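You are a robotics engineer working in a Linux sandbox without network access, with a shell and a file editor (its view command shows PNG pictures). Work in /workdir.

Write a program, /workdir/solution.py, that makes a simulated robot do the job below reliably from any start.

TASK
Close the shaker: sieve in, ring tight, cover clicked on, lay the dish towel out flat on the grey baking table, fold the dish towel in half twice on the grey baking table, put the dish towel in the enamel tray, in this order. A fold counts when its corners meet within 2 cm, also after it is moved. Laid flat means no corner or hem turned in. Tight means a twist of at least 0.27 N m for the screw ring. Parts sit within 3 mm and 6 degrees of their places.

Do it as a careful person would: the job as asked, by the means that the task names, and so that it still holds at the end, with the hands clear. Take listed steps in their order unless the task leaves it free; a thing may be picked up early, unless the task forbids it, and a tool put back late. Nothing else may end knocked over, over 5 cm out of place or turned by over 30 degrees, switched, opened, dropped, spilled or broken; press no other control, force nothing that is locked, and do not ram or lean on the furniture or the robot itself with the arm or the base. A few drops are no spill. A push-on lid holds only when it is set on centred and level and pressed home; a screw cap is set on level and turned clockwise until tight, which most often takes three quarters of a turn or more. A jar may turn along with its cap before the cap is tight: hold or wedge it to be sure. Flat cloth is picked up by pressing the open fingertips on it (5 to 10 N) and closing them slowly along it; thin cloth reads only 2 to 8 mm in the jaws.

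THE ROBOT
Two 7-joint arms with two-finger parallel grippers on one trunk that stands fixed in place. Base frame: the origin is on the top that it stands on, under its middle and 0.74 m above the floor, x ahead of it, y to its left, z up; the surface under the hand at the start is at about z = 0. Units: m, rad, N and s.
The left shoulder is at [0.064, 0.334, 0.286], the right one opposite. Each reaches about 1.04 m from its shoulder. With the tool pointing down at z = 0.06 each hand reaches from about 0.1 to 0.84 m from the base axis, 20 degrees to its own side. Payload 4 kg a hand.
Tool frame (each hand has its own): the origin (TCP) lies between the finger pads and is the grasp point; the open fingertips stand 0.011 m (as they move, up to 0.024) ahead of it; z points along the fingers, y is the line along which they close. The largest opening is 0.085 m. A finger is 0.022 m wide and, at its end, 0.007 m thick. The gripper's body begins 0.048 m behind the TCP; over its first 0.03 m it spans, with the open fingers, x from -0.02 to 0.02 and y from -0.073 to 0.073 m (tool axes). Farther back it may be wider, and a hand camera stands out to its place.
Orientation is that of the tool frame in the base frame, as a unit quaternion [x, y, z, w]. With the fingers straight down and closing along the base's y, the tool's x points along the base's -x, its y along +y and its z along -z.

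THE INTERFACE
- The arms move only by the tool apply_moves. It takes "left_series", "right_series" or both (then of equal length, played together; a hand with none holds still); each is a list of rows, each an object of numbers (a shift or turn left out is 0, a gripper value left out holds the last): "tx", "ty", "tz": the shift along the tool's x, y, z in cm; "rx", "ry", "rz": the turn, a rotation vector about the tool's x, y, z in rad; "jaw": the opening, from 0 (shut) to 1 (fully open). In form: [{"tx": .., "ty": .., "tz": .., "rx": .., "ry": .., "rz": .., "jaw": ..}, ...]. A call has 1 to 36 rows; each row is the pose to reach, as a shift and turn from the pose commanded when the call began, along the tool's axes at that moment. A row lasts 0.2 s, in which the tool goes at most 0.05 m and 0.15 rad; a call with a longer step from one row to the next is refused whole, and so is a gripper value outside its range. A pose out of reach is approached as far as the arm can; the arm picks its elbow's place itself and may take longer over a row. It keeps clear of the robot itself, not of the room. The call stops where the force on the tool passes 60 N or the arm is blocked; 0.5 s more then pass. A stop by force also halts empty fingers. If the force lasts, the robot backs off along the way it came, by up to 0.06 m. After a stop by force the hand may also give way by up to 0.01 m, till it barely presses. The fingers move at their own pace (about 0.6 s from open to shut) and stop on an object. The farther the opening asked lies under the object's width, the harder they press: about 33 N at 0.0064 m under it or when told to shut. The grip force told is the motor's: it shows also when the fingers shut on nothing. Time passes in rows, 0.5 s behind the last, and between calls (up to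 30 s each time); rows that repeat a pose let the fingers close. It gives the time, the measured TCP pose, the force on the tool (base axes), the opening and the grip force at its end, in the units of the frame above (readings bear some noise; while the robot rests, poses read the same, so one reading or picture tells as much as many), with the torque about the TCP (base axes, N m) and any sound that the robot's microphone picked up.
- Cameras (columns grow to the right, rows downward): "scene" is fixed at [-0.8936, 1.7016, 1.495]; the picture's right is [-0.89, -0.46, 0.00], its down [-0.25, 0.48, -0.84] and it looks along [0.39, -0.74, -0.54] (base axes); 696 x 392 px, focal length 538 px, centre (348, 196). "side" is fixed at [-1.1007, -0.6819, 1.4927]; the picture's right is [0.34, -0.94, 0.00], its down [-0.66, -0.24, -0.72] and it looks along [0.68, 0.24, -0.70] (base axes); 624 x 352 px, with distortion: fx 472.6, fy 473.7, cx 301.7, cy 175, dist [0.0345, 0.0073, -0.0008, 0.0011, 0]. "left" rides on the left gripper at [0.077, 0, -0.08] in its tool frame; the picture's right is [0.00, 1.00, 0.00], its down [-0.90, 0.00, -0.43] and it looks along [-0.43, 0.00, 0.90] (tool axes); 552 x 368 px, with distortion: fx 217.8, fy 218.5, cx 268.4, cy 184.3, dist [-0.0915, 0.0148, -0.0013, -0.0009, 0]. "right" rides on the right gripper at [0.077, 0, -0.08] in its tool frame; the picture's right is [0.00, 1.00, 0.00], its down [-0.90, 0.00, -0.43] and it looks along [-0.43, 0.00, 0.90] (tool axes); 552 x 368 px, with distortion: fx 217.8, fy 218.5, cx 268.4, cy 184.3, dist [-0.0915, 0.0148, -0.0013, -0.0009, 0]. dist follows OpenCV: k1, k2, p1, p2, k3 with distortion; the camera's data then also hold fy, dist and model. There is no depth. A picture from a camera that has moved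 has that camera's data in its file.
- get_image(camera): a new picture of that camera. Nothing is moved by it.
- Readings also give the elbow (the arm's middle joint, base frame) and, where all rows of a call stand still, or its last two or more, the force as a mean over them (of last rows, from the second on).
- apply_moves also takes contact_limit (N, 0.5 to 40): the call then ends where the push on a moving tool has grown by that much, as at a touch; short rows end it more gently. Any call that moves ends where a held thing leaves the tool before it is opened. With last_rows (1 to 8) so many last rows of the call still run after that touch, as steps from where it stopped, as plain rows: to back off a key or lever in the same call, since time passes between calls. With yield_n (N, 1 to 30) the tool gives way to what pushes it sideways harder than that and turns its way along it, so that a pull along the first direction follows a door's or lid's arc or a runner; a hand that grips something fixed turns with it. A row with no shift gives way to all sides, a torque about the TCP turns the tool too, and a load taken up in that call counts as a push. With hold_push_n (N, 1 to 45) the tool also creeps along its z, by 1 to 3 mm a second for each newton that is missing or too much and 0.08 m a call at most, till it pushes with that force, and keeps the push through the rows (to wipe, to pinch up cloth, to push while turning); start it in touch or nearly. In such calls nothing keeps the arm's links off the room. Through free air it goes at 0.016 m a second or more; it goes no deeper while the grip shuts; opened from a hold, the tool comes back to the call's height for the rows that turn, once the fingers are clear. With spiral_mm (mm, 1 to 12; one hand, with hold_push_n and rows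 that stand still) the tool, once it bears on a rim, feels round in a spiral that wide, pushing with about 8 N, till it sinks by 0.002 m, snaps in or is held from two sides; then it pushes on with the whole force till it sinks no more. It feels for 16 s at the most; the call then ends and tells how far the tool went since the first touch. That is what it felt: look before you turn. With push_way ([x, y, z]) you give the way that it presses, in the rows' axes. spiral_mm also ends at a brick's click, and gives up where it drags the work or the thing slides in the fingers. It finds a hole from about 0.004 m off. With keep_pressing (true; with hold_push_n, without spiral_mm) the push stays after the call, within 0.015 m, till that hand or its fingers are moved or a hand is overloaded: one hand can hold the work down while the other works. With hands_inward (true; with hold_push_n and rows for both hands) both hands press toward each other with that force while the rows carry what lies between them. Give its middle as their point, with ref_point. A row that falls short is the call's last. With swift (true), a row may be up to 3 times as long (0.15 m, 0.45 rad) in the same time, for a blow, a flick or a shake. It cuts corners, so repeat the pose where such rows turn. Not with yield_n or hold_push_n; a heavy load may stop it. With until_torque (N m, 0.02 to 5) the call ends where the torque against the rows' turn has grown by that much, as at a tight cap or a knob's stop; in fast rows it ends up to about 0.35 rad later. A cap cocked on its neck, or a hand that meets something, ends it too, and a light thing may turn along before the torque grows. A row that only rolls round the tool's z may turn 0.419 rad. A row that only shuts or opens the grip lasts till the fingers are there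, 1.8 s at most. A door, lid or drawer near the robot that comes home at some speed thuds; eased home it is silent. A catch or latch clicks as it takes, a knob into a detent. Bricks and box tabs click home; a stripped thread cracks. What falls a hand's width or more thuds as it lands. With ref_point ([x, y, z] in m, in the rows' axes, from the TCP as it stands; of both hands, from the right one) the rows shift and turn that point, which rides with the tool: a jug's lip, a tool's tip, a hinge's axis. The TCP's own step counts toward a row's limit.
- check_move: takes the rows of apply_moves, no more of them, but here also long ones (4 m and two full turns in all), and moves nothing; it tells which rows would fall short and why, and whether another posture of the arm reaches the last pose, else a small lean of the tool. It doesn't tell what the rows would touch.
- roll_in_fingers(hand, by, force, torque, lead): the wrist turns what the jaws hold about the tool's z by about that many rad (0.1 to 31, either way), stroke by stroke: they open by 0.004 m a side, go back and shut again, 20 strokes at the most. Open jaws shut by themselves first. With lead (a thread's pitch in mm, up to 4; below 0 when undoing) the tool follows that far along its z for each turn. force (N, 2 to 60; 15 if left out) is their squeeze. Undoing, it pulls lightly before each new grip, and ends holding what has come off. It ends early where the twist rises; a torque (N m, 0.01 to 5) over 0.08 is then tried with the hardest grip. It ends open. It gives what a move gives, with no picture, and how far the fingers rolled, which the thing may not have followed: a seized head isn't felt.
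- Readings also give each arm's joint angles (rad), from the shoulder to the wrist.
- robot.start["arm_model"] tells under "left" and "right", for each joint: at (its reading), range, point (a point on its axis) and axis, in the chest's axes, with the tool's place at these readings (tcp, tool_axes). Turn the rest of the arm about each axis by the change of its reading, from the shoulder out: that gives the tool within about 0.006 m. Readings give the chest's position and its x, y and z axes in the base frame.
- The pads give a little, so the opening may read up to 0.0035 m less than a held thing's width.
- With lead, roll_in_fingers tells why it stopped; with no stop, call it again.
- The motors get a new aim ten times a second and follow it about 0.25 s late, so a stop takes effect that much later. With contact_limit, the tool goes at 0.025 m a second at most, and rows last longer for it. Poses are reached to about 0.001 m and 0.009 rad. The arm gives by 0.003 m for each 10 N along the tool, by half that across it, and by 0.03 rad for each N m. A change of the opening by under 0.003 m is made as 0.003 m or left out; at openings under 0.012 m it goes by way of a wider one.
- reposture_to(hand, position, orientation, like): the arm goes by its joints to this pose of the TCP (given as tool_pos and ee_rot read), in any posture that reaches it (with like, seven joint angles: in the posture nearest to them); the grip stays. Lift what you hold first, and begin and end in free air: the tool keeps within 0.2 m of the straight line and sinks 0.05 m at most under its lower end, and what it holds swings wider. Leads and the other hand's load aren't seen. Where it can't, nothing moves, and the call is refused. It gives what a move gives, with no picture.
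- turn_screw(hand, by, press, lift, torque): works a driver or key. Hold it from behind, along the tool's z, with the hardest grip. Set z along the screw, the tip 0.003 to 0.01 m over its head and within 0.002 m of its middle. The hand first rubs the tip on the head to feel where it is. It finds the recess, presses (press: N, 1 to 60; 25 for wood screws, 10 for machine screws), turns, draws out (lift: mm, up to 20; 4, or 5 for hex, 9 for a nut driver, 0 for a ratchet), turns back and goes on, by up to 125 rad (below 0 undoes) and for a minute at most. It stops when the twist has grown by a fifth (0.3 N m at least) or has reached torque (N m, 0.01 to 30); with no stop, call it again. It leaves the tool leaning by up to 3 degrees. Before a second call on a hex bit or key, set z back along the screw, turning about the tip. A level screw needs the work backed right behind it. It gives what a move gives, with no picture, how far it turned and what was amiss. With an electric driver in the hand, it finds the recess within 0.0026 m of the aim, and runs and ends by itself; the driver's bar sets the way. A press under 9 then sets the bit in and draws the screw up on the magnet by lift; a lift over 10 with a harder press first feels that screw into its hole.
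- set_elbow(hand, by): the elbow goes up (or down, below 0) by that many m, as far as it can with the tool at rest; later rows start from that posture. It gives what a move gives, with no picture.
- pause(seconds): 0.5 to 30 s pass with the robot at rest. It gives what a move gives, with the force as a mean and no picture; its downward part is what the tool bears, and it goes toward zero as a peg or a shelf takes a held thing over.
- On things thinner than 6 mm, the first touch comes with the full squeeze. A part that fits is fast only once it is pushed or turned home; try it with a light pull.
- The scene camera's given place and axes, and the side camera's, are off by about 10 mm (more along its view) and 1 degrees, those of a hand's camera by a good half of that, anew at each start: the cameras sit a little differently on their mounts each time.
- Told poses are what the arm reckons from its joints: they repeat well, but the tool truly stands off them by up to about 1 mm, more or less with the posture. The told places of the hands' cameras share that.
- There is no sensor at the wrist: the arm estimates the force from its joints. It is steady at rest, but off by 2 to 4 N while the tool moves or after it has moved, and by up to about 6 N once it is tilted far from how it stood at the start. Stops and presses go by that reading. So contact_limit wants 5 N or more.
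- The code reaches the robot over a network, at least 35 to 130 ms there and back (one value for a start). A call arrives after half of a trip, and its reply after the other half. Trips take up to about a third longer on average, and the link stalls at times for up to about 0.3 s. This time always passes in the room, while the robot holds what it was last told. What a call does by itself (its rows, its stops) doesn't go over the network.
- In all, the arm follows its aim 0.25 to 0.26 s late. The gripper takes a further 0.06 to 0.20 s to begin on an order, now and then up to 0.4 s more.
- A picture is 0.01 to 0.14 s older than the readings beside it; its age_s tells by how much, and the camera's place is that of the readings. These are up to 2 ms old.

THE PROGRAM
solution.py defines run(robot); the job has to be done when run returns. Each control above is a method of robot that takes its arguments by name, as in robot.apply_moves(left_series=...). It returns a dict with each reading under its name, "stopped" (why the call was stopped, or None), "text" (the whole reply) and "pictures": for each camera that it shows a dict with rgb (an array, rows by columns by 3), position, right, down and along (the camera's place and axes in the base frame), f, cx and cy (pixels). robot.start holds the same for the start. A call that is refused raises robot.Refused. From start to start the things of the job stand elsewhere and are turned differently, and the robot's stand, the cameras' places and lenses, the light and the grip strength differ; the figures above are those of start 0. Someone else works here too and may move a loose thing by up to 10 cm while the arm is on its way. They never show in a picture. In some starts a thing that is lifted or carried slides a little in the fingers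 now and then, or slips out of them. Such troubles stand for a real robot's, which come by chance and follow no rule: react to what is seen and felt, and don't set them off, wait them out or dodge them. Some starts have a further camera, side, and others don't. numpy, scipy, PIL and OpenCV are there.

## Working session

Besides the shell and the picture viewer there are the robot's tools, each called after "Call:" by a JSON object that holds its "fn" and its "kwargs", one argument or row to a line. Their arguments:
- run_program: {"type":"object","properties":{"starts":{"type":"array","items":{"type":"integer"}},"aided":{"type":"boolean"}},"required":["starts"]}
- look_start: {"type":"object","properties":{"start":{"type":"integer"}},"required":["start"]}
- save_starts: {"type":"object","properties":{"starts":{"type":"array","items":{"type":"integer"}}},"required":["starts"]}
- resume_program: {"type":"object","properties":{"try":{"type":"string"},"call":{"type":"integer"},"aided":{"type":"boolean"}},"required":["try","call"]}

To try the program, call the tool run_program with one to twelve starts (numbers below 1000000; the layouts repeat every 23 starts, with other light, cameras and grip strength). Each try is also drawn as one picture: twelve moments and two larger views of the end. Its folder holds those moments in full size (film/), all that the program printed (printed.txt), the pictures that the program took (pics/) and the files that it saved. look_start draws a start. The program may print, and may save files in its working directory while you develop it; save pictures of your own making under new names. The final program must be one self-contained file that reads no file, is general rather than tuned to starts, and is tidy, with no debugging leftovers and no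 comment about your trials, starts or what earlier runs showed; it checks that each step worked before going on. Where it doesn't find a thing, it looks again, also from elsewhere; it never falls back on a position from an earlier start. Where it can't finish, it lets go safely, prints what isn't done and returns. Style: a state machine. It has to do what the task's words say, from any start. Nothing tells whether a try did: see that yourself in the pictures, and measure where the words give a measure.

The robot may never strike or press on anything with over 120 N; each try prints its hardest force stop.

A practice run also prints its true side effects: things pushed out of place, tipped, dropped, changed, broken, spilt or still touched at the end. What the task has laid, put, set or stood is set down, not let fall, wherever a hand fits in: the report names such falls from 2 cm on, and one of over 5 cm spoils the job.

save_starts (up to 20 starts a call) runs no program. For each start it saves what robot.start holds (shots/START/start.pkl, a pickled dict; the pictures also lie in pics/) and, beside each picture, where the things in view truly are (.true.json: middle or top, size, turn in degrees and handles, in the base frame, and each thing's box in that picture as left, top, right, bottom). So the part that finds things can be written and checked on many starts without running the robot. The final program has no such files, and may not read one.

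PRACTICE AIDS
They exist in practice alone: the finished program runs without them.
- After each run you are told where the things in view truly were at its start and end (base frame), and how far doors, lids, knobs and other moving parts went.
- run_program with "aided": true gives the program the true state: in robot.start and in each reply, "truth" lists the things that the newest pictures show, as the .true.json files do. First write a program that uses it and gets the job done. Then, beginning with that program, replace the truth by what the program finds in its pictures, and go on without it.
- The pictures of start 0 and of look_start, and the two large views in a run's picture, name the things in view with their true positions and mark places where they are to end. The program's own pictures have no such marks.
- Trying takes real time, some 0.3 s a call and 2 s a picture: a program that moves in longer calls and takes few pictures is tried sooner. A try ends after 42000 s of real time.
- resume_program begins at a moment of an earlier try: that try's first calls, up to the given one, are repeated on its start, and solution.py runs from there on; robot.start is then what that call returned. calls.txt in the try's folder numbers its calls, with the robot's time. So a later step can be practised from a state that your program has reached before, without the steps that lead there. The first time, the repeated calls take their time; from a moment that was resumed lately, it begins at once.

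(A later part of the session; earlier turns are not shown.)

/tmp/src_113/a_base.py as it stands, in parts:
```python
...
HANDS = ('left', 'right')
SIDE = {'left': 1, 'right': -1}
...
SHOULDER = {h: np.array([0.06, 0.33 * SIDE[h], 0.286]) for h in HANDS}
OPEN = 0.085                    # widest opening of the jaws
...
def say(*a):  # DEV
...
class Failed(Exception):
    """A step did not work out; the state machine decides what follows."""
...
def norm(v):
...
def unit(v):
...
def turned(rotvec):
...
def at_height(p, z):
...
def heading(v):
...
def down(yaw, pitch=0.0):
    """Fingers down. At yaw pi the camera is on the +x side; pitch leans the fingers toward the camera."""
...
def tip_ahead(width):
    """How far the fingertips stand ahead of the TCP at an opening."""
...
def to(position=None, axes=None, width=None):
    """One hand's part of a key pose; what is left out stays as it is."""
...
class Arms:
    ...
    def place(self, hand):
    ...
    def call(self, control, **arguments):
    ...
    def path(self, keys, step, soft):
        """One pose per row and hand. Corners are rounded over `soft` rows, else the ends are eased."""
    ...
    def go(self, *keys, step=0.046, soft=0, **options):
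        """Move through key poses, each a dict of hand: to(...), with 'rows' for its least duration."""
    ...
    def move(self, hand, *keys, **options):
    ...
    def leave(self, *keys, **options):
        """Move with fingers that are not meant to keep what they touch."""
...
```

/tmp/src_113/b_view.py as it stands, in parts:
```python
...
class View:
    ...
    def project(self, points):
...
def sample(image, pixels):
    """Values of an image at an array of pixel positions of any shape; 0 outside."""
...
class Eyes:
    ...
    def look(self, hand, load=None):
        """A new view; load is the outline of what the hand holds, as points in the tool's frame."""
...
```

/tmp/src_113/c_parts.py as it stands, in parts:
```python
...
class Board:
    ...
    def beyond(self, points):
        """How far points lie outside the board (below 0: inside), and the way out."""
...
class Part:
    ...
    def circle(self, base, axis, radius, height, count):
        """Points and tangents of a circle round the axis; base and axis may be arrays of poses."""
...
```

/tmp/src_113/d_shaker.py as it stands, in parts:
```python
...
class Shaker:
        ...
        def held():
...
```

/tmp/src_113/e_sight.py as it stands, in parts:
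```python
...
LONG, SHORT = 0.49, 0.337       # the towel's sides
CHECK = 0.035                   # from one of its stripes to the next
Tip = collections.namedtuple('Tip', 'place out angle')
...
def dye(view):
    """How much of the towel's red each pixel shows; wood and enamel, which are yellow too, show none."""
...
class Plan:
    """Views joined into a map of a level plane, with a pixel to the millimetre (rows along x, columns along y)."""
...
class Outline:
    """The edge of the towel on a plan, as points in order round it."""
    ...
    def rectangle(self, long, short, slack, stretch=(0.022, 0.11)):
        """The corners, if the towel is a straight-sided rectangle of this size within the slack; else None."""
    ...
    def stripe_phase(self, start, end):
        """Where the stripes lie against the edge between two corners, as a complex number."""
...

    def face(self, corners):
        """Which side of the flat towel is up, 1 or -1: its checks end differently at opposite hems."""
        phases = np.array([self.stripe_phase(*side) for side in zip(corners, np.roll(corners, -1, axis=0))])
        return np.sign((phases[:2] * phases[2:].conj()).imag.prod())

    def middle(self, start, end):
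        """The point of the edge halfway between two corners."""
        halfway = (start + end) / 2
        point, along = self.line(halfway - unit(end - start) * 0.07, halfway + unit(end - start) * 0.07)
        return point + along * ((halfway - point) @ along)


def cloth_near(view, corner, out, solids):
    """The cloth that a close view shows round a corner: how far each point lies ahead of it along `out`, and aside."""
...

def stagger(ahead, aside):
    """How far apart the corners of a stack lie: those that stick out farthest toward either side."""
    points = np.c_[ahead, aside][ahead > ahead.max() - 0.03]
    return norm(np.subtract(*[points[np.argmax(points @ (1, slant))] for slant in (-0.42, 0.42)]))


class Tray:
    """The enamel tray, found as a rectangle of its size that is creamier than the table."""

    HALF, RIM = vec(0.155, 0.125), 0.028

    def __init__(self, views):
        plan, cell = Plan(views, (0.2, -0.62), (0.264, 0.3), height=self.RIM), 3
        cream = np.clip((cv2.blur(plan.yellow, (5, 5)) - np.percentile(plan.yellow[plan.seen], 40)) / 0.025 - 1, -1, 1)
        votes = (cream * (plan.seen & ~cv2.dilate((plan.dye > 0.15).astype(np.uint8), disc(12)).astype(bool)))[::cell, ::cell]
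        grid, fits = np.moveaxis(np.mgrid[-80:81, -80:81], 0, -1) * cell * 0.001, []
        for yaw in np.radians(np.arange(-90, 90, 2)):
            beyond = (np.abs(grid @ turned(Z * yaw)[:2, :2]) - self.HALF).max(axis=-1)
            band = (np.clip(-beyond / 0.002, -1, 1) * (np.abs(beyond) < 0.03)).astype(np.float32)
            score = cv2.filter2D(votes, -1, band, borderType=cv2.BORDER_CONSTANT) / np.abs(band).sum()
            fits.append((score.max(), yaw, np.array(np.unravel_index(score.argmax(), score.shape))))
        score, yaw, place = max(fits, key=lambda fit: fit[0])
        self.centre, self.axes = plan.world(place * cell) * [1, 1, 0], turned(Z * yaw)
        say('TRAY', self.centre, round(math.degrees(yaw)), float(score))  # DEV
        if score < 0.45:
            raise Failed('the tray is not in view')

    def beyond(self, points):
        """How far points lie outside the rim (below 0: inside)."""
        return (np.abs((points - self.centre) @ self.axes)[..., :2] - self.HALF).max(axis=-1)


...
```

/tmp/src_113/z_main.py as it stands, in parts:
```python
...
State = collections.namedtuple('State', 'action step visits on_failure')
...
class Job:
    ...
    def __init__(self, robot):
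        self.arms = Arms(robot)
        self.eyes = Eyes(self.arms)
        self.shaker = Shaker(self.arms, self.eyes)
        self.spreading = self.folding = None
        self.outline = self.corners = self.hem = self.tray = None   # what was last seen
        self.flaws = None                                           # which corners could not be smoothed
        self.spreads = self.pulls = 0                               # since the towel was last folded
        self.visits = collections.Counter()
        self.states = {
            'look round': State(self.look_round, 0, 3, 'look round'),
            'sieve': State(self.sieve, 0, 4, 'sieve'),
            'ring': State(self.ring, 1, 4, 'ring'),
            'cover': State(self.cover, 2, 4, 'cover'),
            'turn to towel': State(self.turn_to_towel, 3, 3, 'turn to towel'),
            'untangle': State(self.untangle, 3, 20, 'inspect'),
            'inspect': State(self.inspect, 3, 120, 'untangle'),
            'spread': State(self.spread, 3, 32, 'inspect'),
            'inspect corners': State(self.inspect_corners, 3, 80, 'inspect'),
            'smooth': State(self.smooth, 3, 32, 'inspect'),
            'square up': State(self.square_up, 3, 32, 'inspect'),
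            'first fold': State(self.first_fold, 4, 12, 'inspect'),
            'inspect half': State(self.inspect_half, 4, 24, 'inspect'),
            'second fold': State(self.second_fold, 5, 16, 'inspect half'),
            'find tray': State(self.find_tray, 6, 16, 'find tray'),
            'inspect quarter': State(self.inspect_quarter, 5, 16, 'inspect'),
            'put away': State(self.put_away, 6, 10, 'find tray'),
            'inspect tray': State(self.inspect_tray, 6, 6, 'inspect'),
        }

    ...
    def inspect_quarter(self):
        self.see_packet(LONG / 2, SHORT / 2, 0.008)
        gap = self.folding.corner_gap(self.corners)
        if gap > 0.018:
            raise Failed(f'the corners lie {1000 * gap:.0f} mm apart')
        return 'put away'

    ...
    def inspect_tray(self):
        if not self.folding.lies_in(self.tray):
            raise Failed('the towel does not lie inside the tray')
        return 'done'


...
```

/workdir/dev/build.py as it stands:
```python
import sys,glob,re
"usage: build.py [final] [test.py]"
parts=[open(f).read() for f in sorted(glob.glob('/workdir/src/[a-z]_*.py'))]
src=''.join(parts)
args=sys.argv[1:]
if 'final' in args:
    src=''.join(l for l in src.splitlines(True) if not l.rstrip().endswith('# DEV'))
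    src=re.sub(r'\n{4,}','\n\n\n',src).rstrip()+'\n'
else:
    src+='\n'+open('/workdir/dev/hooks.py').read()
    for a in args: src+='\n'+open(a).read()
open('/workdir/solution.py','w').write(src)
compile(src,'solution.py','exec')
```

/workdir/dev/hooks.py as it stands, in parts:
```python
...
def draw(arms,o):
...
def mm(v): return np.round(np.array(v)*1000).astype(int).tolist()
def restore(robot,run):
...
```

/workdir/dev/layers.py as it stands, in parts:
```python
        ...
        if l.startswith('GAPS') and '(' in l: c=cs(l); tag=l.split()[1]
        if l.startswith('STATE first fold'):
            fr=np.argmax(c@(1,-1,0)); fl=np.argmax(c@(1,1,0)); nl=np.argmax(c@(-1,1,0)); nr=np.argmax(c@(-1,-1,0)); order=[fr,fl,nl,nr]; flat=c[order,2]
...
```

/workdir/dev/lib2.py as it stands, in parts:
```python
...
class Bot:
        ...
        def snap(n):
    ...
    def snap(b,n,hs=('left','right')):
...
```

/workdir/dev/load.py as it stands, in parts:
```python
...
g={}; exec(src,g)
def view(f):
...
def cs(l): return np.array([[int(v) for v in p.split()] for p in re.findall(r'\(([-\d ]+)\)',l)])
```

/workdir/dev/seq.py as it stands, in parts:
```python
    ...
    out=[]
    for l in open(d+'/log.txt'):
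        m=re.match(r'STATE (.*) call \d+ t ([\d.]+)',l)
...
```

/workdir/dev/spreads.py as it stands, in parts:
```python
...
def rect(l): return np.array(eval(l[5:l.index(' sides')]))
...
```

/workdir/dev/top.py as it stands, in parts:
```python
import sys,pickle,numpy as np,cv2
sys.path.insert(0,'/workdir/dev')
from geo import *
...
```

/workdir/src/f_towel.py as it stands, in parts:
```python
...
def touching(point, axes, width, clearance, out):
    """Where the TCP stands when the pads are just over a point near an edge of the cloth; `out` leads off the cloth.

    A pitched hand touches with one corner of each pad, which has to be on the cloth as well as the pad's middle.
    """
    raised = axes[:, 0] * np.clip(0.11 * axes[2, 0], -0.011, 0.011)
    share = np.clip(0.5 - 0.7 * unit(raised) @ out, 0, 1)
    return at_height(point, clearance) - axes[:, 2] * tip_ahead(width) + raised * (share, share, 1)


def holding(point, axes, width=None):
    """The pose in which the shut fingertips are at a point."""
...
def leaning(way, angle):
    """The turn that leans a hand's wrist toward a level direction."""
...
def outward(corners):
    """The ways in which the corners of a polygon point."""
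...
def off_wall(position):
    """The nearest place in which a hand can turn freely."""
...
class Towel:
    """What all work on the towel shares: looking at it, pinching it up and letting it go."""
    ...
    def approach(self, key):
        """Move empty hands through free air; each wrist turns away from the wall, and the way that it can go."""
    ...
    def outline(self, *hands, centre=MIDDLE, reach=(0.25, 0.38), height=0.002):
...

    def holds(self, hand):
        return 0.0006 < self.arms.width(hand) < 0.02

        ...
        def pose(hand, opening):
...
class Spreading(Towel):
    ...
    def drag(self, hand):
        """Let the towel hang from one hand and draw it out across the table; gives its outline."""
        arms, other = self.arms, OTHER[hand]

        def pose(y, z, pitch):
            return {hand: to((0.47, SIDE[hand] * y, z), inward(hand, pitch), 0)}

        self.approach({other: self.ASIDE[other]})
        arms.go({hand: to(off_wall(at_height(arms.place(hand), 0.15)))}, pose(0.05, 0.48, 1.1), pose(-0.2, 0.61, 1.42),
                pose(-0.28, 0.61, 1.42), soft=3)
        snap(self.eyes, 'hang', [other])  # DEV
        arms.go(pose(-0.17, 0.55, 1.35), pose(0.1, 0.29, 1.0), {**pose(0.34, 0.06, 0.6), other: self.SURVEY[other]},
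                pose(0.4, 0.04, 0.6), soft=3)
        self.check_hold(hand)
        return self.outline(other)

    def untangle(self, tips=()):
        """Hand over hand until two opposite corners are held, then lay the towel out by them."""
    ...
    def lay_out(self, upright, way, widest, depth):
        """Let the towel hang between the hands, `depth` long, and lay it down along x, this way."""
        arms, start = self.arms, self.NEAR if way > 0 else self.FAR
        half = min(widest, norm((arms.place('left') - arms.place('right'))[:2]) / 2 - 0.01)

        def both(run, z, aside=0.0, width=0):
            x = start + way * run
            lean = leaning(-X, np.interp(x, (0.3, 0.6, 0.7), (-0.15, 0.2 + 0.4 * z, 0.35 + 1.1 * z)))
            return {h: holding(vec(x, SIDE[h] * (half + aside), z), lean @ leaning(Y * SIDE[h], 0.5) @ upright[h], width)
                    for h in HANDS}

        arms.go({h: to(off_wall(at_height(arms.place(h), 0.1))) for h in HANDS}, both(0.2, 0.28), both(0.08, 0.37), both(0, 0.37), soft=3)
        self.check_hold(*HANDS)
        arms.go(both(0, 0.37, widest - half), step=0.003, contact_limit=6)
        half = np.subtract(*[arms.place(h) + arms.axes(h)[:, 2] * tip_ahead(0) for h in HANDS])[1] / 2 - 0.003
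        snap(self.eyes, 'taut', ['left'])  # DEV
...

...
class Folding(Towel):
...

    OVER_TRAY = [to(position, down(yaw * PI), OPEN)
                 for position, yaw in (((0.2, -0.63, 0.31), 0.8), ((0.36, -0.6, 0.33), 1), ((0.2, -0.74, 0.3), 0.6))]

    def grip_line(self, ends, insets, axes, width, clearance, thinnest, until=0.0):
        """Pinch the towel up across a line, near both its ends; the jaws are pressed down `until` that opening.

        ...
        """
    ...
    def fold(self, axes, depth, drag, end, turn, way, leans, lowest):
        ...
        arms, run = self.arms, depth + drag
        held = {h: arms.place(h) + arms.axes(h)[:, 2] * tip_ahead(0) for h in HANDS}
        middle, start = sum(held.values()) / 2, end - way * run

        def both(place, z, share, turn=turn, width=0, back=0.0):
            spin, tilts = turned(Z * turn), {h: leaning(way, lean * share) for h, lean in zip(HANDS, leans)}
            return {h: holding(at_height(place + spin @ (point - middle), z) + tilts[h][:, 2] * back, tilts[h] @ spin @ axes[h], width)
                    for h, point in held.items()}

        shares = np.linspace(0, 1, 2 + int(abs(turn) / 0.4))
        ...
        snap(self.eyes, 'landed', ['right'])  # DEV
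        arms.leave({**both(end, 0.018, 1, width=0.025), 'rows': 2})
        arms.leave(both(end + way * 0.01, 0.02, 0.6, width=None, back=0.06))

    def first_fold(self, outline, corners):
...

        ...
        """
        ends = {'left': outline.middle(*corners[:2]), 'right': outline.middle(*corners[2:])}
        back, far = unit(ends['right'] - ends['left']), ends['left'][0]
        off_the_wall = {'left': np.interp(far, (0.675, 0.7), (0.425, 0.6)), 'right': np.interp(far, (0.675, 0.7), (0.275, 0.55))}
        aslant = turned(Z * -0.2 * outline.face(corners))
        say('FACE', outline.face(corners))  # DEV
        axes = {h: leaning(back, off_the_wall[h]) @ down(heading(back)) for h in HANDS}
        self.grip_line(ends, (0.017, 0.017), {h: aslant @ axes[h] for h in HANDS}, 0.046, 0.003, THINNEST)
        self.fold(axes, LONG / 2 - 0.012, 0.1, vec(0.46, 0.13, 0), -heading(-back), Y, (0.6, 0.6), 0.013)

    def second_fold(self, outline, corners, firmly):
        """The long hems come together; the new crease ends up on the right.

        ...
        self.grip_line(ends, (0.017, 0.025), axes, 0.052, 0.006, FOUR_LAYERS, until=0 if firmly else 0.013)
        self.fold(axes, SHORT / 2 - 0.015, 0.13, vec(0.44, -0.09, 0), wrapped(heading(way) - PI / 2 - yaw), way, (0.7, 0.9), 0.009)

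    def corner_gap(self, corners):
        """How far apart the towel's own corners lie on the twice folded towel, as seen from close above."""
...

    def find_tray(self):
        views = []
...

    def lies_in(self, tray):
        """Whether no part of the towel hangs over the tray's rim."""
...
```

```bash
cd /workdir; sed -i 's/^CHECK = 0.035  /CHECK = 0.0356 /' src/e_sight.py; grep -n "^CHECK" src/e_sight.py; cat > /tmp/tc.py <<'E'
import sys; sys.path.insert(0,'/workdir/dev')
from load import *
PI=np.pi; Z=np.array([0,0,1.]); unit,norm,sample,dye,CHECK=[g[k] for k in('unit','norm','sample','dye','CHECK')]
ims=[]
for d in sys.argv[1:]:
    L=open(d+'/log.txt').read().split('\n')
    for i,l in enumerate(L):
        if l.startswith('GAPS') and '(' in l: c=cs(l)
        if l.startswith('RECT'): rect=np.c_[np.array(eval(l[5:l.index(' sides')]))/1000,np.zeros(4)]
        if l.startswith('STATE first fold'):
            order=[np.argmax(c@w) for w in((1,-1,0),(1,1,0),(-1,1,0),(-1,-1,0))]
            vs=[view(f'{d}/{x.split()[-1]}.pkl') for x in [x for x in L[:i] if ' pic ' in x][-2:]]
            o=g['Outline'](g['Plan'](vs,np.array([0.48,0,0]),(0.25,0.38))); ph=np.array([o.stripe_phase(*s) for s in zip(rect,np.roll(rect,-1,axis=0))])
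        if l.startswith('STAGGER'):
            v=view(f"{d}/{[x for x in L[i-3:i] if ' pic ' in x][-1].split()[-1]}.pkl")
            corner=rect[2]+Z*0.008; ways=unit(np.array([rect[1]-rect[2],rect[3]-rect[2]]))   # along the short hem, along the long hem
            a,b=np.mgrid[-0.02:0.09:0.0005,-0.02:0.09:0.0005]
            P=corner+a[...,None]*ways[0]+b[...,None]*ways[1]; px=v.project(P); im=sample(dye(v),px)
            bell=lambda t,m,w:np.cos(np.clip((t-m)/w,-1,1)*PI/2)**2
            res=[]
            for t,s,p in((a,b,ph[0]),(b,a,ph[3])):
                z=(im*bell(t,0.046,CHECK)*bell(s,0.028,0.02)*np.exp(2j*PI*t/CHECK)).sum()
                res.append((np.angle(z/p)*CHECK/2/PI+0.008)%CHECK-0.008)
            T=corner+res@ways; tr=v.true[order]
            loc=np.linalg.lstsq(ways.T,(tr-corner).T,rcond=None)[0].T
            print(d[5:],order[0],'T est',np.round(np.array(res)*1000),'true',np.round(loc*1000).astype(int).tolist(),'z',np.round(tr[:,2]*1000), 'err',np.round((res-loc[0])*1000))
            pic=sample(v.pic,px)[:,:,::-1].copy(); pic=cv2.resize(pic,None,fx=1.5,fy=1.5)
            f=lambda q:(int((q[1]+0.02)*3000),int((q[0]+0.02)*3000))
            for k,q in enumerate(loc): cv2.putText(pic,str(k),f(q),0,0.4,(255,0,0),1); cv2.circle(pic,f(q),1,(255,0,0),-1)
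            cv2.circle(pic,f(res),3,(0,255,0),1); cv2.putText(pic,d[5:],(150,14),0,0.5,(0,255,255),1); ims.append(pic)
while len(ims)%4: ims.append(ims[0]*0)
cv2.imwrite('/tmp/m.png',np.vstack([np.hstack(ims[i:i+4]) for i in range(0,len(ims),4)]))
E
python3 /tmp/tc.py runs/113_start20{0,1,2,5,6,9} runs/111_start2*
```

```text
6:CHECK = 0.0356                  # from one of its stripes to the next
113_start200 0 T est [12. -1.] true [[13, 4], [1, 19], [-2, 9], [12, 4]] z [18. 12.  5.  1.] err [-2. -5.]
113_start201 3 T est [-0. -1.] true [[1, -6], [-1, -2], [8, 3], [11, -4]] z [9. 8. 5. 1.] err [-1.  5.]
113_start202 3 T est [2. 3.] true [[6, 6], [3, 8], [5, 10], [14, -1]] z [11.  5.  1.  2.] err [-4. -3.]
113_start205 3 T est [4. 9.] true [[7, 8], [2, 1], [3, 6], [22, 2]] z [9. 8. 3. 1.] err [-4.  2.]
113_start206 0 T est [-3.  3.] true [[-4, 5], [-1, 2], [-4, 17], [5, 17]] z [11. 11.  2.  1.] err [ 1. -2.]
113_start209 2 T est [ 4. -4.] true [[7, 4], [2, 6], [4, 25], [34, 36]] z [6. 3. 1. 1.] err [-2. -7.]
111_start202 0 T est [16.  8.] true [[17, 14], [-3, 26], [20, 9], [23, 1]] z [19.  6.  6.  7.] err [-1. -5.]
111_start205 3 T est [-1.  5.] true [[3, 5], [0, 7], [3, 4], [12, -2]] z [16.  9.  1.  1.] err [-5. -1.]
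111_start206 0 T est [ 3. -1.] true [[4, -7], [-9, 0], [-6, 4], [37, 31]] z [ 9. 11.  1.  1.] err [-1.  6.]
111_start209 0 T est [21.  6.] true [[20, 9], [0, 19], [19, 2], [36, -3]] z [15.  1.  1.  7.] err [ 1. -3.]
111_start210 0 T est [8. 2.] true [[8, 5], [-2, 8], [3, 18], [8, 8]] z [ 9. 11.  3.  2.] err [ 0. -3.]
```

View /tmp/m.png

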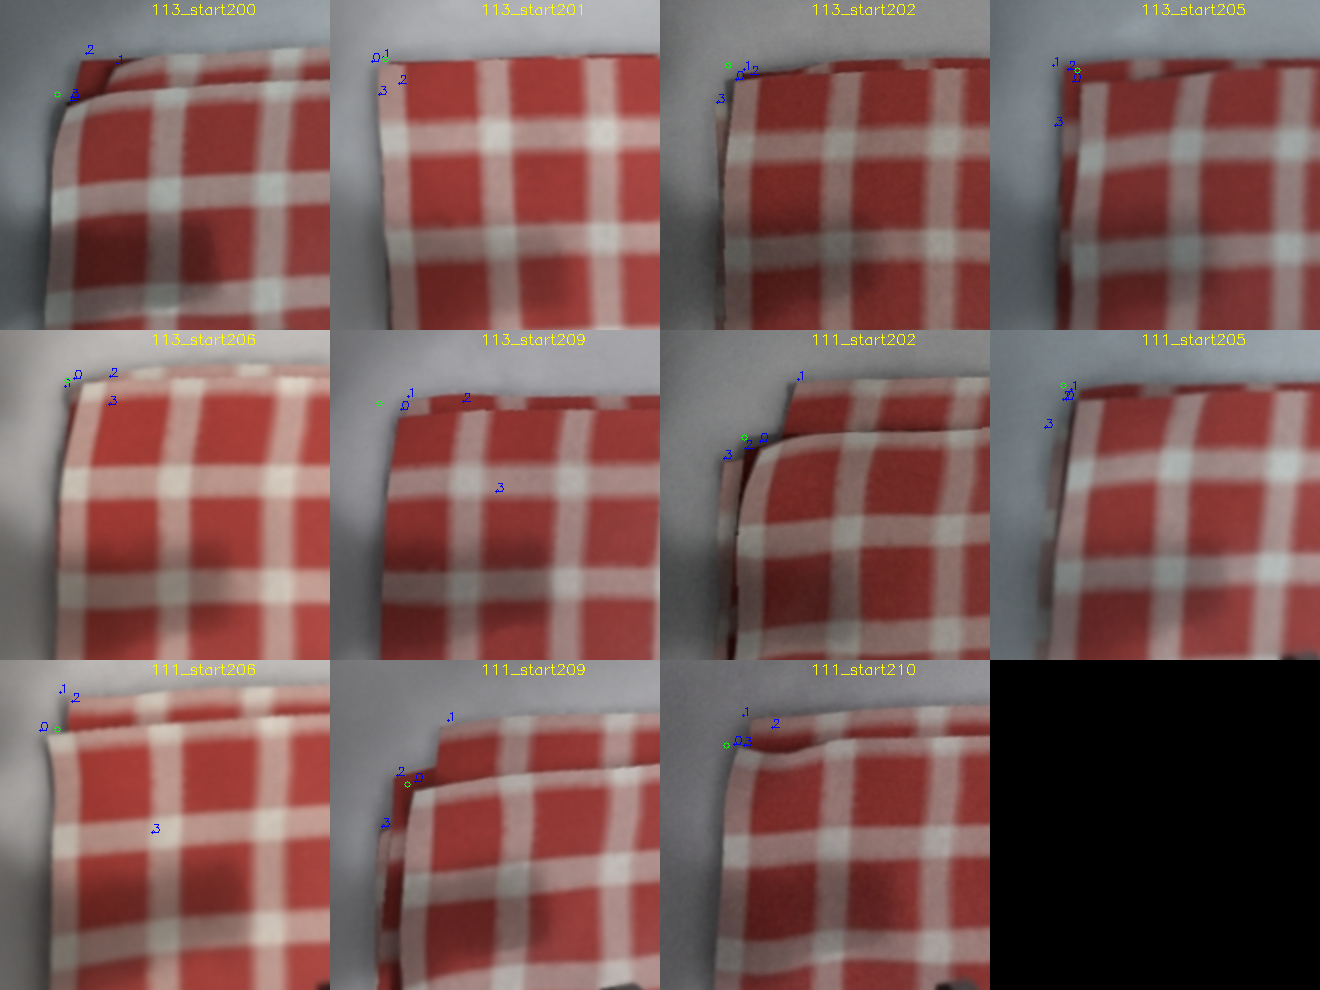

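```bash
cd /workdir; sed -i 's/^CHECK = 0.0356 /CHECK = 0.035  /' src/e_sight.py; python3 - <<'E'
import re
p='/workdir/src/e_sight.py'; s=open(p).read()
old=s[s.index("    def face(self, corners):"):s.index("    def middle(self, start, end):")]
s=s.replace(old,'''    def pale_hems(self, corners):
        """Whether the flat towel ends in a pale stripe along its first and along its last side; opposite hems differ."""
        phases = np.array([self.stripe_phase(*side) for side in zip(corners, np.roll(corners, -1, axis=0))])
        return (phases[[0, 3]] * phases[[2, 1]].conj()).imag > 0

''')
old=s[s.index("def stagger(ahead, aside):"):s.index("class Tray:")]
s=s.replace(old,'''def outer_corners(view, corner, out, solids):
    """The corners of a stack that stick out farthest toward either side."""
    ahead, aside = cloth_near(view, corner, out, solids)
    picks = [np.argmax(ahead + slant * aside - (ahead < ahead.max() - 0.03)) for slant in (-0.42, 0.42)]
    return [corner + ahead[i] * out + aside[i] * np.cross(Z, out) for i in picks]


def top_corner(view, corner, ways, pale):
    """The corner of a stack's top layer, by its checks. The ways lead inward from its long hem and from its short one."""
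    depths, bands = np.arange(0.002, 0.002 + 2 * CHECK, 0.0005), np.arange(0.006, 0.054, 0.001)
    dyed = dye(view)
    for _ in range(3):
        shifts = []
        for way, other, stripe in zip(ways, ways[::-1], np.where(pale, 0.003, (0.024, 0.03))):
            checks = sample(dyed, view.project(corner + depths[:, None, None] * way + bands[:, None] * other))
            phases = -(np.hanning(len(depths)) * np.exp(2j * PI * (depths - stripe) / CHECK)) @ checks
            near, far = phases.reshape(2, -1).sum(axis=1)
            shifts.append((np.angle(near) + 0.75 * np.angle(near / far)) * CHECK / (2 * PI))
        corner = corner + shifts @ ways
    return corner


''')
open(p,'w').write(s)
E
cat > /tmp/tc.py <<'E'
import sys; sys.path.insert(0,'/workdir/dev')
from load import *
PI=np.pi; Z=np.array([0,0,1.]); unit,norm,sample,dye,CHECK=[g[k] for k in('unit','norm','sample','dye','CHECK')]
ims=[]
for d in sys.argv[1:]:
    L=open(d+'/log.txt').read().split('\n')
    for i,l in enumerate(L):
        if l.startswith('GAPS') and '(' in l: c=cs(l)
        if l.startswith('RECT'): rect=np.c_[np.array(eval(l[5:l.index(' sides')]))/1000,np.zeros(4)]
        if l.startswith('STATE first fold'):
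            order=[np.argmax(c@w) for w in((1,-1,0),(1,1,0),(-1,1,0),(-1,-1,0))]
            vs=[view(f'{d}/{x.split()[-1]}.pkl') for x in [x for x in L[:i] if ' pic ' in x][-2:]]
            o=g['Outline'](g['Plan'](vs,np.array([0.48,0,0]),(0.25,0.38))); pale=o.pale_hems(rect)
        if l.startswith('STAGGER'):
            v=view(f"{d}/{[x for x in L[i-3:i] if ' pic ' in x][-1].split()[-1]}.pkl")
            corner=rect[2]+Z*0.008; ways=unit(np.array([rect[1]-rect[2],rect[3]-rect[2]]))   # along the short hem, along the long hem
            a,b=np.mgrid[-0.02:0.09:0.0005,-0.02:0.09:0.0005]
            P=corner+a[...,None]*ways[0]+b[...,None]*ways[1]; px=v.project(P)
            T=g['top_corner'](v,corner+0.008*ways.sum(0),ways,pale); S=g['outer_corners'](v,corner-Z*0.004,-unit(ways.sum(0)),[])
            tr=v.true[order]; lo=lambda q:np.linalg.lstsq(ways.T,(np.array(q)-corner).T,rcond=None)[0].T
            loc=lo(tr); res=lo(T); pts=np.array([T,*S])[:,:2]
            print(d[5:],order[0],pale,'T est',np.round(np.array(res)*1000),'err',np.round((res-loc[0])*1000),'gap %.0f'%(1000*norm(pts[:,None]-pts).max()),'true 2D %.0f 3D %.0f'%(1000*norm(tr[:,None,:2]-tr[:,:2]).max(),1000*norm(tr[:,None]-tr).max()))
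            pic=sample(v.pic,px)[:,:,::-1].copy(); pic=cv2.resize(pic,None,fx=1.5,fy=1.5)
            f=lambda q:(int((q[1]+0.02)*3000),int((q[0]+0.02)*3000))
            for k,q in enumerate(loc): cv2.putText(pic,str(k),f(q),0,0.4,(255,0,0),1); cv2.circle(pic,f(q),1,(255,0,0),-1)
            for q in lo(S): cv2.circle(pic,f(q),3,(0,255,255),1)
            cv2.circle(pic,f(res),3,(0,255,0),1); cv2.putText(pic,d[5:],(150,14),0,0.5,(0,255,255),1); ims.append(pic[:200])
while len(ims)%4: ims.append(ims[0]*0)
cv2.imwrite('/tmp/m.png',np.vstack([np.hstack(ims[i:i+4]) for i in range(0,len(ims),4)]))
E
python3 /tmp/tc.py runs/113_start20{0,1,2,5,6,9} runs/111_start2*
```

```text
113_start200 0 [ True  True] T est [ 9. -1.] err [-4. -5.] gap 12 true 2D 19 3D 21
113_start201 3 [False  True] T est [ 3. -4.] err [2. 2.] gap 1 true 2D 12 3D 14
113_start202 3 [False  True] T est [5. 4.] err [-1. -2.] gap 13 true 2D 14 3D 14
113_start205 3 [False  True] T est [7. 9.] err [0. 2.] gap 7 true 2D 20 3D 21
113_start206 0 [ True  True] T est [-7.  5.] err [-3.  0.] gap 6 true 2D 16 3D 19
113_start209 2 [False False] T est [ 7. -3.] err [ 0. -6.] gap 8 true 2D 44 3D 44
111_start202 0 [ True  True] T est [14.  9.] err [-4. -5.] gap 36 true 2D 35 3D 35
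111_start205 3 [False  True] T est [2. 7.] err [-1.  2.] gap 6 true 2D 15 3D 19
111_start206 0 [ True  True] T est [ 3. -2.] err [-1.  5.] gap 11 true 2D 57 3D 58
111_start209 0 [ True  True] T est [19.  6.] err [-1. -2.] gap 23 true 2D 39 3D 40
111_start210 0 [ True  True] T est [6. 2.] err [-2. -3.] gap 10 true 2D 13 3D 15
```

View /tmp/m.png

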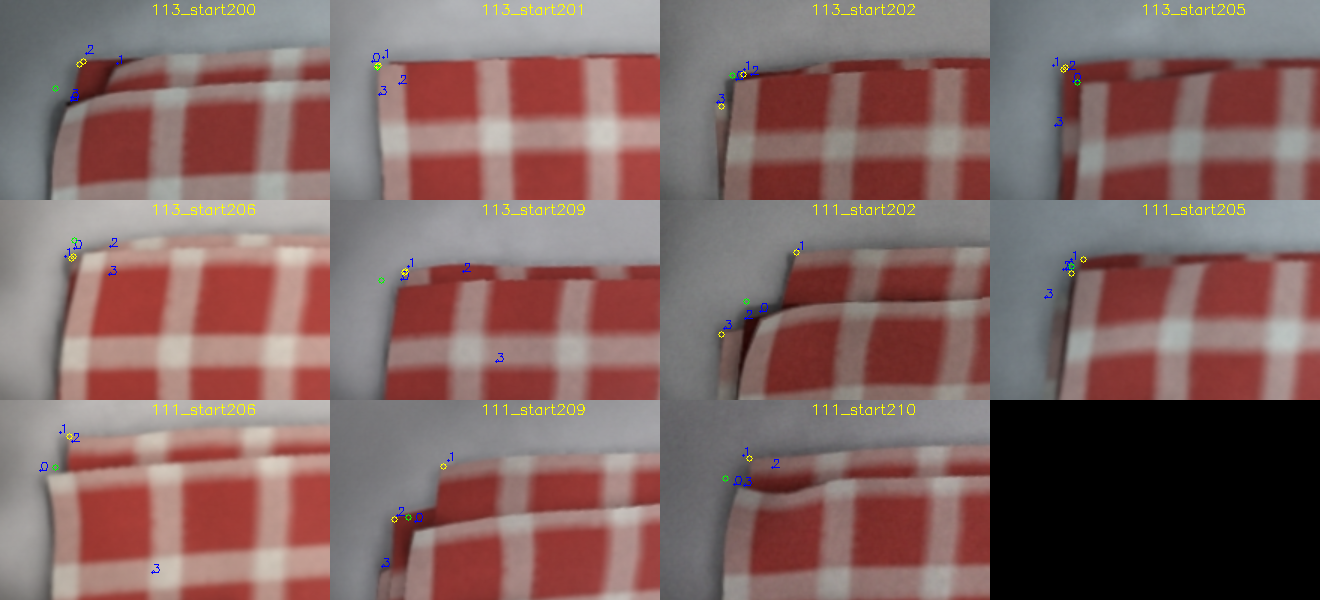

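```bash
cd /workdir; python3 - <<'E'
p='/workdir/src/f_towel.py'; s=open(p).read()
def rep(a,b):
    global s
    assert s.count(a)==1,(s.count(a),a); s=s.replace(a,b)
rep("return at_height(point, clearance) - axes[:, 2]","return point + Z * clearance - axes[:, 2]")
rep('''        arms.go({hand: to(off_wall(at_height(arms.place(hand), 0.15)))}, pose(0.05, 0.48, 1.1), pose(-0.2, 0.61, 1.42),
                pose(-0.28, 0.61, 1.42), soft=3)
''','''        arms.go({hand: to(off_wall(at_height(arms.place(hand), 0.15)), width=0)})
        self.approach(pose(0.1, 0.27, 0.2))
        arms.go(pose(0.05, 0.48, 1.1), pose(-0.2, 0.61, 1.42), pose(-0.28, 0.61, 1.42), soft=3)
''')
rep('''    def holds(self, hand):''','''    def tip(self, hand):
        """Where a shut hand's fingertips are."""
        return self.arms.place(hand) + self.arms.axes(hand)[:, 2] * tip_ahead(0)

    def holds(self, hand):''')
rep("half = np.subtract(*[arms.place(h) + arms.axes(h)[:, 2] * tip_ahead(0) for h in HANDS])[1] / 2 - 0.003","half = (self.tip('left') - self.tip('right'))[1] / 2 - 0.003")
rep("held = {h: arms.place(h) + arms.axes(h)[:, 2] * tip_ahead(0) for h in HANDS}","held = {h: self.tip(h) for h in HANDS}")
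rep('''        def both(place, z, share, turn=turn, width=0, back=0.0):
            spin, tilts = turned(Z * turn), {h: leaning(way, lean * share) for h, lean in zip(HANDS, leans)}
            return {h: holding(at_height(place + spin @ (point - middle), z) + tilts[h][:, 2] * back, tilts[h] @ spin @ axes[h], width)
                    for h, point in held.items()}
''','''        def both(place, z, share, turn=turn):
            spin = turned(Z * turn)
            return {h: holding(at_height(place + spin @ (held[h] - middle), z), leaning(way, lean * share) @ spin @ axes[h], 0)
                    for h, lean in zip(HANDS, leans)}
''')
rep('''        arms.leave({**both(end, 0.018, 1, width=0.025), 'rows': 2})
        arms.leave(both(end + way * 0.01, 0.02, 0.6, width=None, back=0.06))
''','''
    def slip_off(self, way, *hands):
        """Open hands that have laid a crease down along `way`, and draw them back from it."""
        self.arms.leave({**{h: holding(at_height(self.tip(h), 0.018), self.arms.axes(h), 0.025) for h in hands}, 'rows': 2})
        self.arms.leave({h: holding(self.tip(h) + way * 0.035 + Z * 0.057, leaning(way, -0.3) @ self.arms.axes(h)) for h in hands})

    def draw_taut(self, way, inset=0.115, pull=0.03, push=6):
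        """The left fingers press on the hems while the right hand, which holds the crease, takes the slack out of all layers."""
        arms, axes = self.arms, down(heading(way) - PI / 2)
        spot = self.tip('right') - way * inset + axes[:, 0] * 0.005
        self.slip_off(way, 'left')
        self.approach({'left': holding(at_height(spot, 0.05), axes, 0)})
        arms.leave({'left': holding(at_height(spot, 0.007), axes)})
        arms.call('apply_moves', left_series=[{}] * 4, hold_push_n=push, keep_pressing=True)
        snap(self.eyes, 'pressed', ['left'])  # DEV
        with contextlib.suppress(Parted):
            arms.move('right', to(arms.place('right') + way * pull), step=0.005)
        snap(self.eyes, 'taut', ['left'])  # DEV
        self.slip_off(way, 'right')
        arms.leave({'left': to(arms.place('left') + Z * 0.05)})
''')
rep('''        ends = {'left': outline.middle(*corners[:2]), 'right': outline.middle(*corners[2:])}
''','''        landing = Y * 0.0025    # the lower half loses twice as much as it is laid down
        ends = {'left': outline.middle(*corners[:2]) - landing, 'right': outline.middle(*corners[2:]) - landing}
''')
rep('''        aslant = turned(Z * -0.2 * outline.face(corners))
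        say('FACE', outline.face(corners))  # DEV
''','''        self.pale = outline.pale_hems(corners)
        aslant = turned(Z * (0.2 if self.pale[0] == self.pale[1] else -0.2))
        say('PALE', self.pale)  # DEV
''')
rep('''-heading(-back), Y, (0.6, 0.6), 0.013)
''','''-heading(-back), Y, (0.6, 0.6), 0.013)
        self.slip_off(Y, *HANDS)
''')
rep('''way, (0.7, 0.9), 0.009)
''','''way, (0.7, 0.9), 0.009)
        self.draw_taut(way)
''')
old=s[s.index("    def corner_gap(self, corners):"):s.index("    def find_tray(self):")]
rep(old,'''    def corner_gap(self, hand, corners, index):
        """How far apart the towel's own corners lie at this corner of the twice folded towel, as seen from close above."""
        corner, sides = corners[index], corners[[index - 1, (index + 1) % 4]] - corners[index]
        ways, away = unit(sides[np.argsort(norm(sides))]), (corner - SHOULDER[hand]) * [1, 1, 0]
        axes = leaning(unit(away), np.clip((0.3 - norm(away)) / 0.3, 0, 0.4)) @ down(heading(away) + PI + SIDE[hand] * PI / 2)
        self.approach({hand: to(corner + Z * 0.144 - axes @ (0.077, 0, -0.08), axes, OPEN)})
        view = self.eyes.look(hand)
        tips = np.array([top_corner(view, corner + (ways.sum(axis=0) + Z) * 0.008, ways, self.pale),
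                         *outer_corners(view, corner + Z * 0.004, outward(corners)[index], self.red_things)])[:, :2]
        say('STAGGER', hand, mm(norm(tips[:, None] - tips).max()), mm(tips), mm(corner), np.round(ways, 3).tolist())  # DEV
        return norm(tips[:, None] - tips).max()

''')
rep('''(0.2, -0.74, 0.3), 0.6))]
''','''(0.2, -0.74, 0.3), 0.6))]
    pale = None                 # whether the hems that end up on top show a pale stripe
''')
old=s[s.index("    def lies_in(self, tray):"):]
rep(old,'''    def see_in_tray(self, tray):
        """The towel's outline in the tray, and whether all of it lies inside the rim."""
        self.approach({'right': self.OVER_TRAY[0]})
        view = self.eyes.look('right')
        over_rim, lying = (Outline(Plan([view], tray.centre, (0.26, 0.26), height=height)) for height in (Tray.RIM, 0.012))
        draw(self.arms, lying)  # DEV
        say('INSIDE', Tray([view]).beyond(over_rim.points).max())  # DEV
        return lying, Tray([view]).beyond(over_rim.points).max() < 0.012
''')
open(p,'w').write(s)

p='/workdir/src/z_main.py'; s=open(p).read()
rep('''        gap = self.folding.corner_gap(self.corners)
''','''        gap = self.folding.corner_gap('left', self.corners, np.argmax(self.corners @ (1, 1, 0)))
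        self.folding.approach(Towel.SURVEY)
''')
rep('''        if not self.folding.lies_in(self.tray):
            raise Failed('the towel does not lie inside the tray')
        return 'done'
''','''        self.outline, inside = self.folding.see_in_tray(self.tray)
        corners = self.outline.rectangle(LONG / 2, SHORT / 2, 0.028)
        if not inside or corners is None:
            raise Failed('the towel does not lie folded inside the tray')
        gap = self.folding.corner_gap('right', corners, np.argmax(corners @ self.tray.axes @ (1, 1, 0)))
        if gap > 0.018:
            raise Failed(f'the corners lie {1000 * gap:.0f} mm apart')
        return 'done'

    def take_out(self):
        self.spreading.untangle([Tip(self.outline.centre + Z * 0.005, X, 0)])
        return 'inspect'
''')
rep("""State(self.inspect_tray, 6, 6, 'inspect'),
""","""State(self.inspect_tray, 6, 10, 'take out'),
            'take out': State(self.take_out, 3, 10, 'inspect'),
""")
open(p,'w').write(s)
E
cat > dev/t.py <<'E'
def run(robot):
    job=restore(robot,'113_start205'); job.folding.pale=np.array([False,True]); job.stop=('inspect','untangle','take out')
    def second():
        job.folding.second_fold(job.outline,job.corners,True); return 'find tray'
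    job.states['second fold']=State(second,5,1,'inspect')
    job.run('inspect half')
E
python3 dev/build.py dev/t.py && python3 dev/lint.py; grep -n "STATE" runs/113_start205/log.txt | tail -8; grep -n "STATE" runs/113_start209/log.txt | tail -8
```

```text
CALL 2141 cv2.line(im, (int(q[1]), int(q[0])), (int(r[1]), int(r[0])), (255, 255, 255) if tip.angle < 1.9 else (0, 0, 0)
unused: ['peek', 'setup']
218:STATE inspect corners call 169 t 279.6
220:STATE first fold call 169 t 279.6
237:STATE inspect half call 185 t 301.2
243:STATE second fold call 188 t 304.8
267:STATE find tray call 208 t 331.9
271:STATE inspect quarter call 210 t 335.6
281:STATE put away call 216 t 345.2
290:STATE inspect tray call 224 t 360.6
394:STATE inspect corners call 295 t 465.8
396:STATE first fold call 295 t 465.8
413:STATE inspect half call 311 t 489.3
419:STATE second fold call 314 t 493.6
441:STATE find tray call 333 t 525.0
445:STATE inspect quarter call 335 t 529.0
455:STATE put away call 341 t 539.1
464:STATE inspect tray call 349 t 554.7
```

```bash
cd /workdir; tail -8 solution.py; ls runs | tail -2; grep -n "def draw_taut" solution.py
```

```text
    c=np.array(t['own_corners']); i=int(norm(c-corner).argmin()); return 'c%d'%i, 'd', mm((corner-c[i])@out), 'z', mm(c[i,2])

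def run(robot):
    job=restore(robot,'113_start205'); job.folding.pale=np.array([False,True]); job.stop=('inspect','untangle','take out')
    def second():
        job.folding.second_fold(job.outline,job.corners,True); return 'find tray'
    job.states['second fold']=State(second,5,1,'inspect')
    job.run('inspect half')
113_start307
113_start309
1793:    def draw_taut(self, way, inset=0.115, pull=0.03, push=6):
```

Call:
{"fn": "resume_program", "kwargs": {
  "try": "113_start205",
  "call": 185,
  "aided": true
}}

```text
start 205: the program ran to its end; ended at 386 s after 51 calls; force stops 0; side effects: none; picture: runs/114_start205/film.png
truly, at the start (base frame, m): sieve top middle [0.265, 0.21, 0.018], turned 12.0 degrees; screw ring middle [0.094, 0.227, 0.02], turned -133.0 degrees; dust cover middle [0.1, 0.054, 0.016], turned -85.0 degrees; dish towel middle [0.18, -0.188, 0.027], its own corners [[0.28, -0.267, 0.001], [0.147, -0.192, 0.001], [0.008, -0.181, 0.008], [0.27, -0.231, 0.032]], 16% lying open; grey baking table top [0.33, -0.23, 0.0], turned 90.0 degrees; towel tray top [0.182, -0.64, 0.004], turned -63.0 degrees; enamel tray middle [0.182, -0.64, 0.014], turned -63.0 degrees
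truly, at the end (base frame, m): sieve top middle [0.265, 0.21, 0.018], turned 12.0 degrees; screw ring middle [0.094, 0.227, 0.02], turned -133.0 degrees; dust cover middle [0.1, 0.054, 0.016], turned -85.0 degrees; dish towel middle [0.162, -0.646, 0.008], its own corners [[0.213, -0.511, 0.006], [0.199, -0.514, 0.008], [0.204, -0.507, 0.011], [0.205, -0.512, 0.012]], 27% lying open; grey baking table top [0.33, -0.23, 0.0], turned 90.0 degrees; towel tray top [0.182, -0.64, 0.004], turned -63.0 degrees; enamel tray middle [0.182, -0.64, 0.014], turned -63.0 degrees; shaker can middle [0.195, 0.125, 0.055], turned -90.0 degrees; small drying board middle [0.135, 0.16, 0.006], turned -90.0 degrees
truly, parts that move: pink mailer front wall turns from 90 (shut) to 0 (open) degrees: 0 at the start, 0 to 0 on the way, 0 at the end; pink mailer back wall turns from 90 (shut) to 0 (open) degrees: -0 at the start, -0 to -0 on the way, -0 at the end; pink mailer left front ear turns from 90 (shut) to 0 (open) degrees: -0 at the start, -0 to -0 on the way, -0 at the end; pink mailer left outer wall turns from 90 (shut) to 0 (open) degrees: 0 at the start, 0 to 0 on the way, 0 at the end; pink mailer left back ear turns from 90 (shut) to 0 (open) degrees: 0 at the start, 0 to 0 on the way, 0 at the end; pink mailer lid turns from 90 (shut) to 0 (open) degrees: -0 at the start, -0 to -0 on the way, -0 at the end; pink mailer left lid wing turns from 90 (shut) to 0 (open) degrees: 0 at the start, 0 to 0 on the way, 0 at the end; pink mailer tuck flap turns from 90 (shut) to 0 (open) degrees: -0 at the start, -0 to -0 on the way, -0 at the end
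solution.py:1289: RuntimeWarning: divide by zero encountered in scalar divide
  shifts.append((np.angle(near) + 0.75 * np.angle(near / far)) * CHECK / (2 * PI))
Done: sieve in, ring tight, cover clicked on, towel laid flat, first fold, second fold, towel in the tray
```

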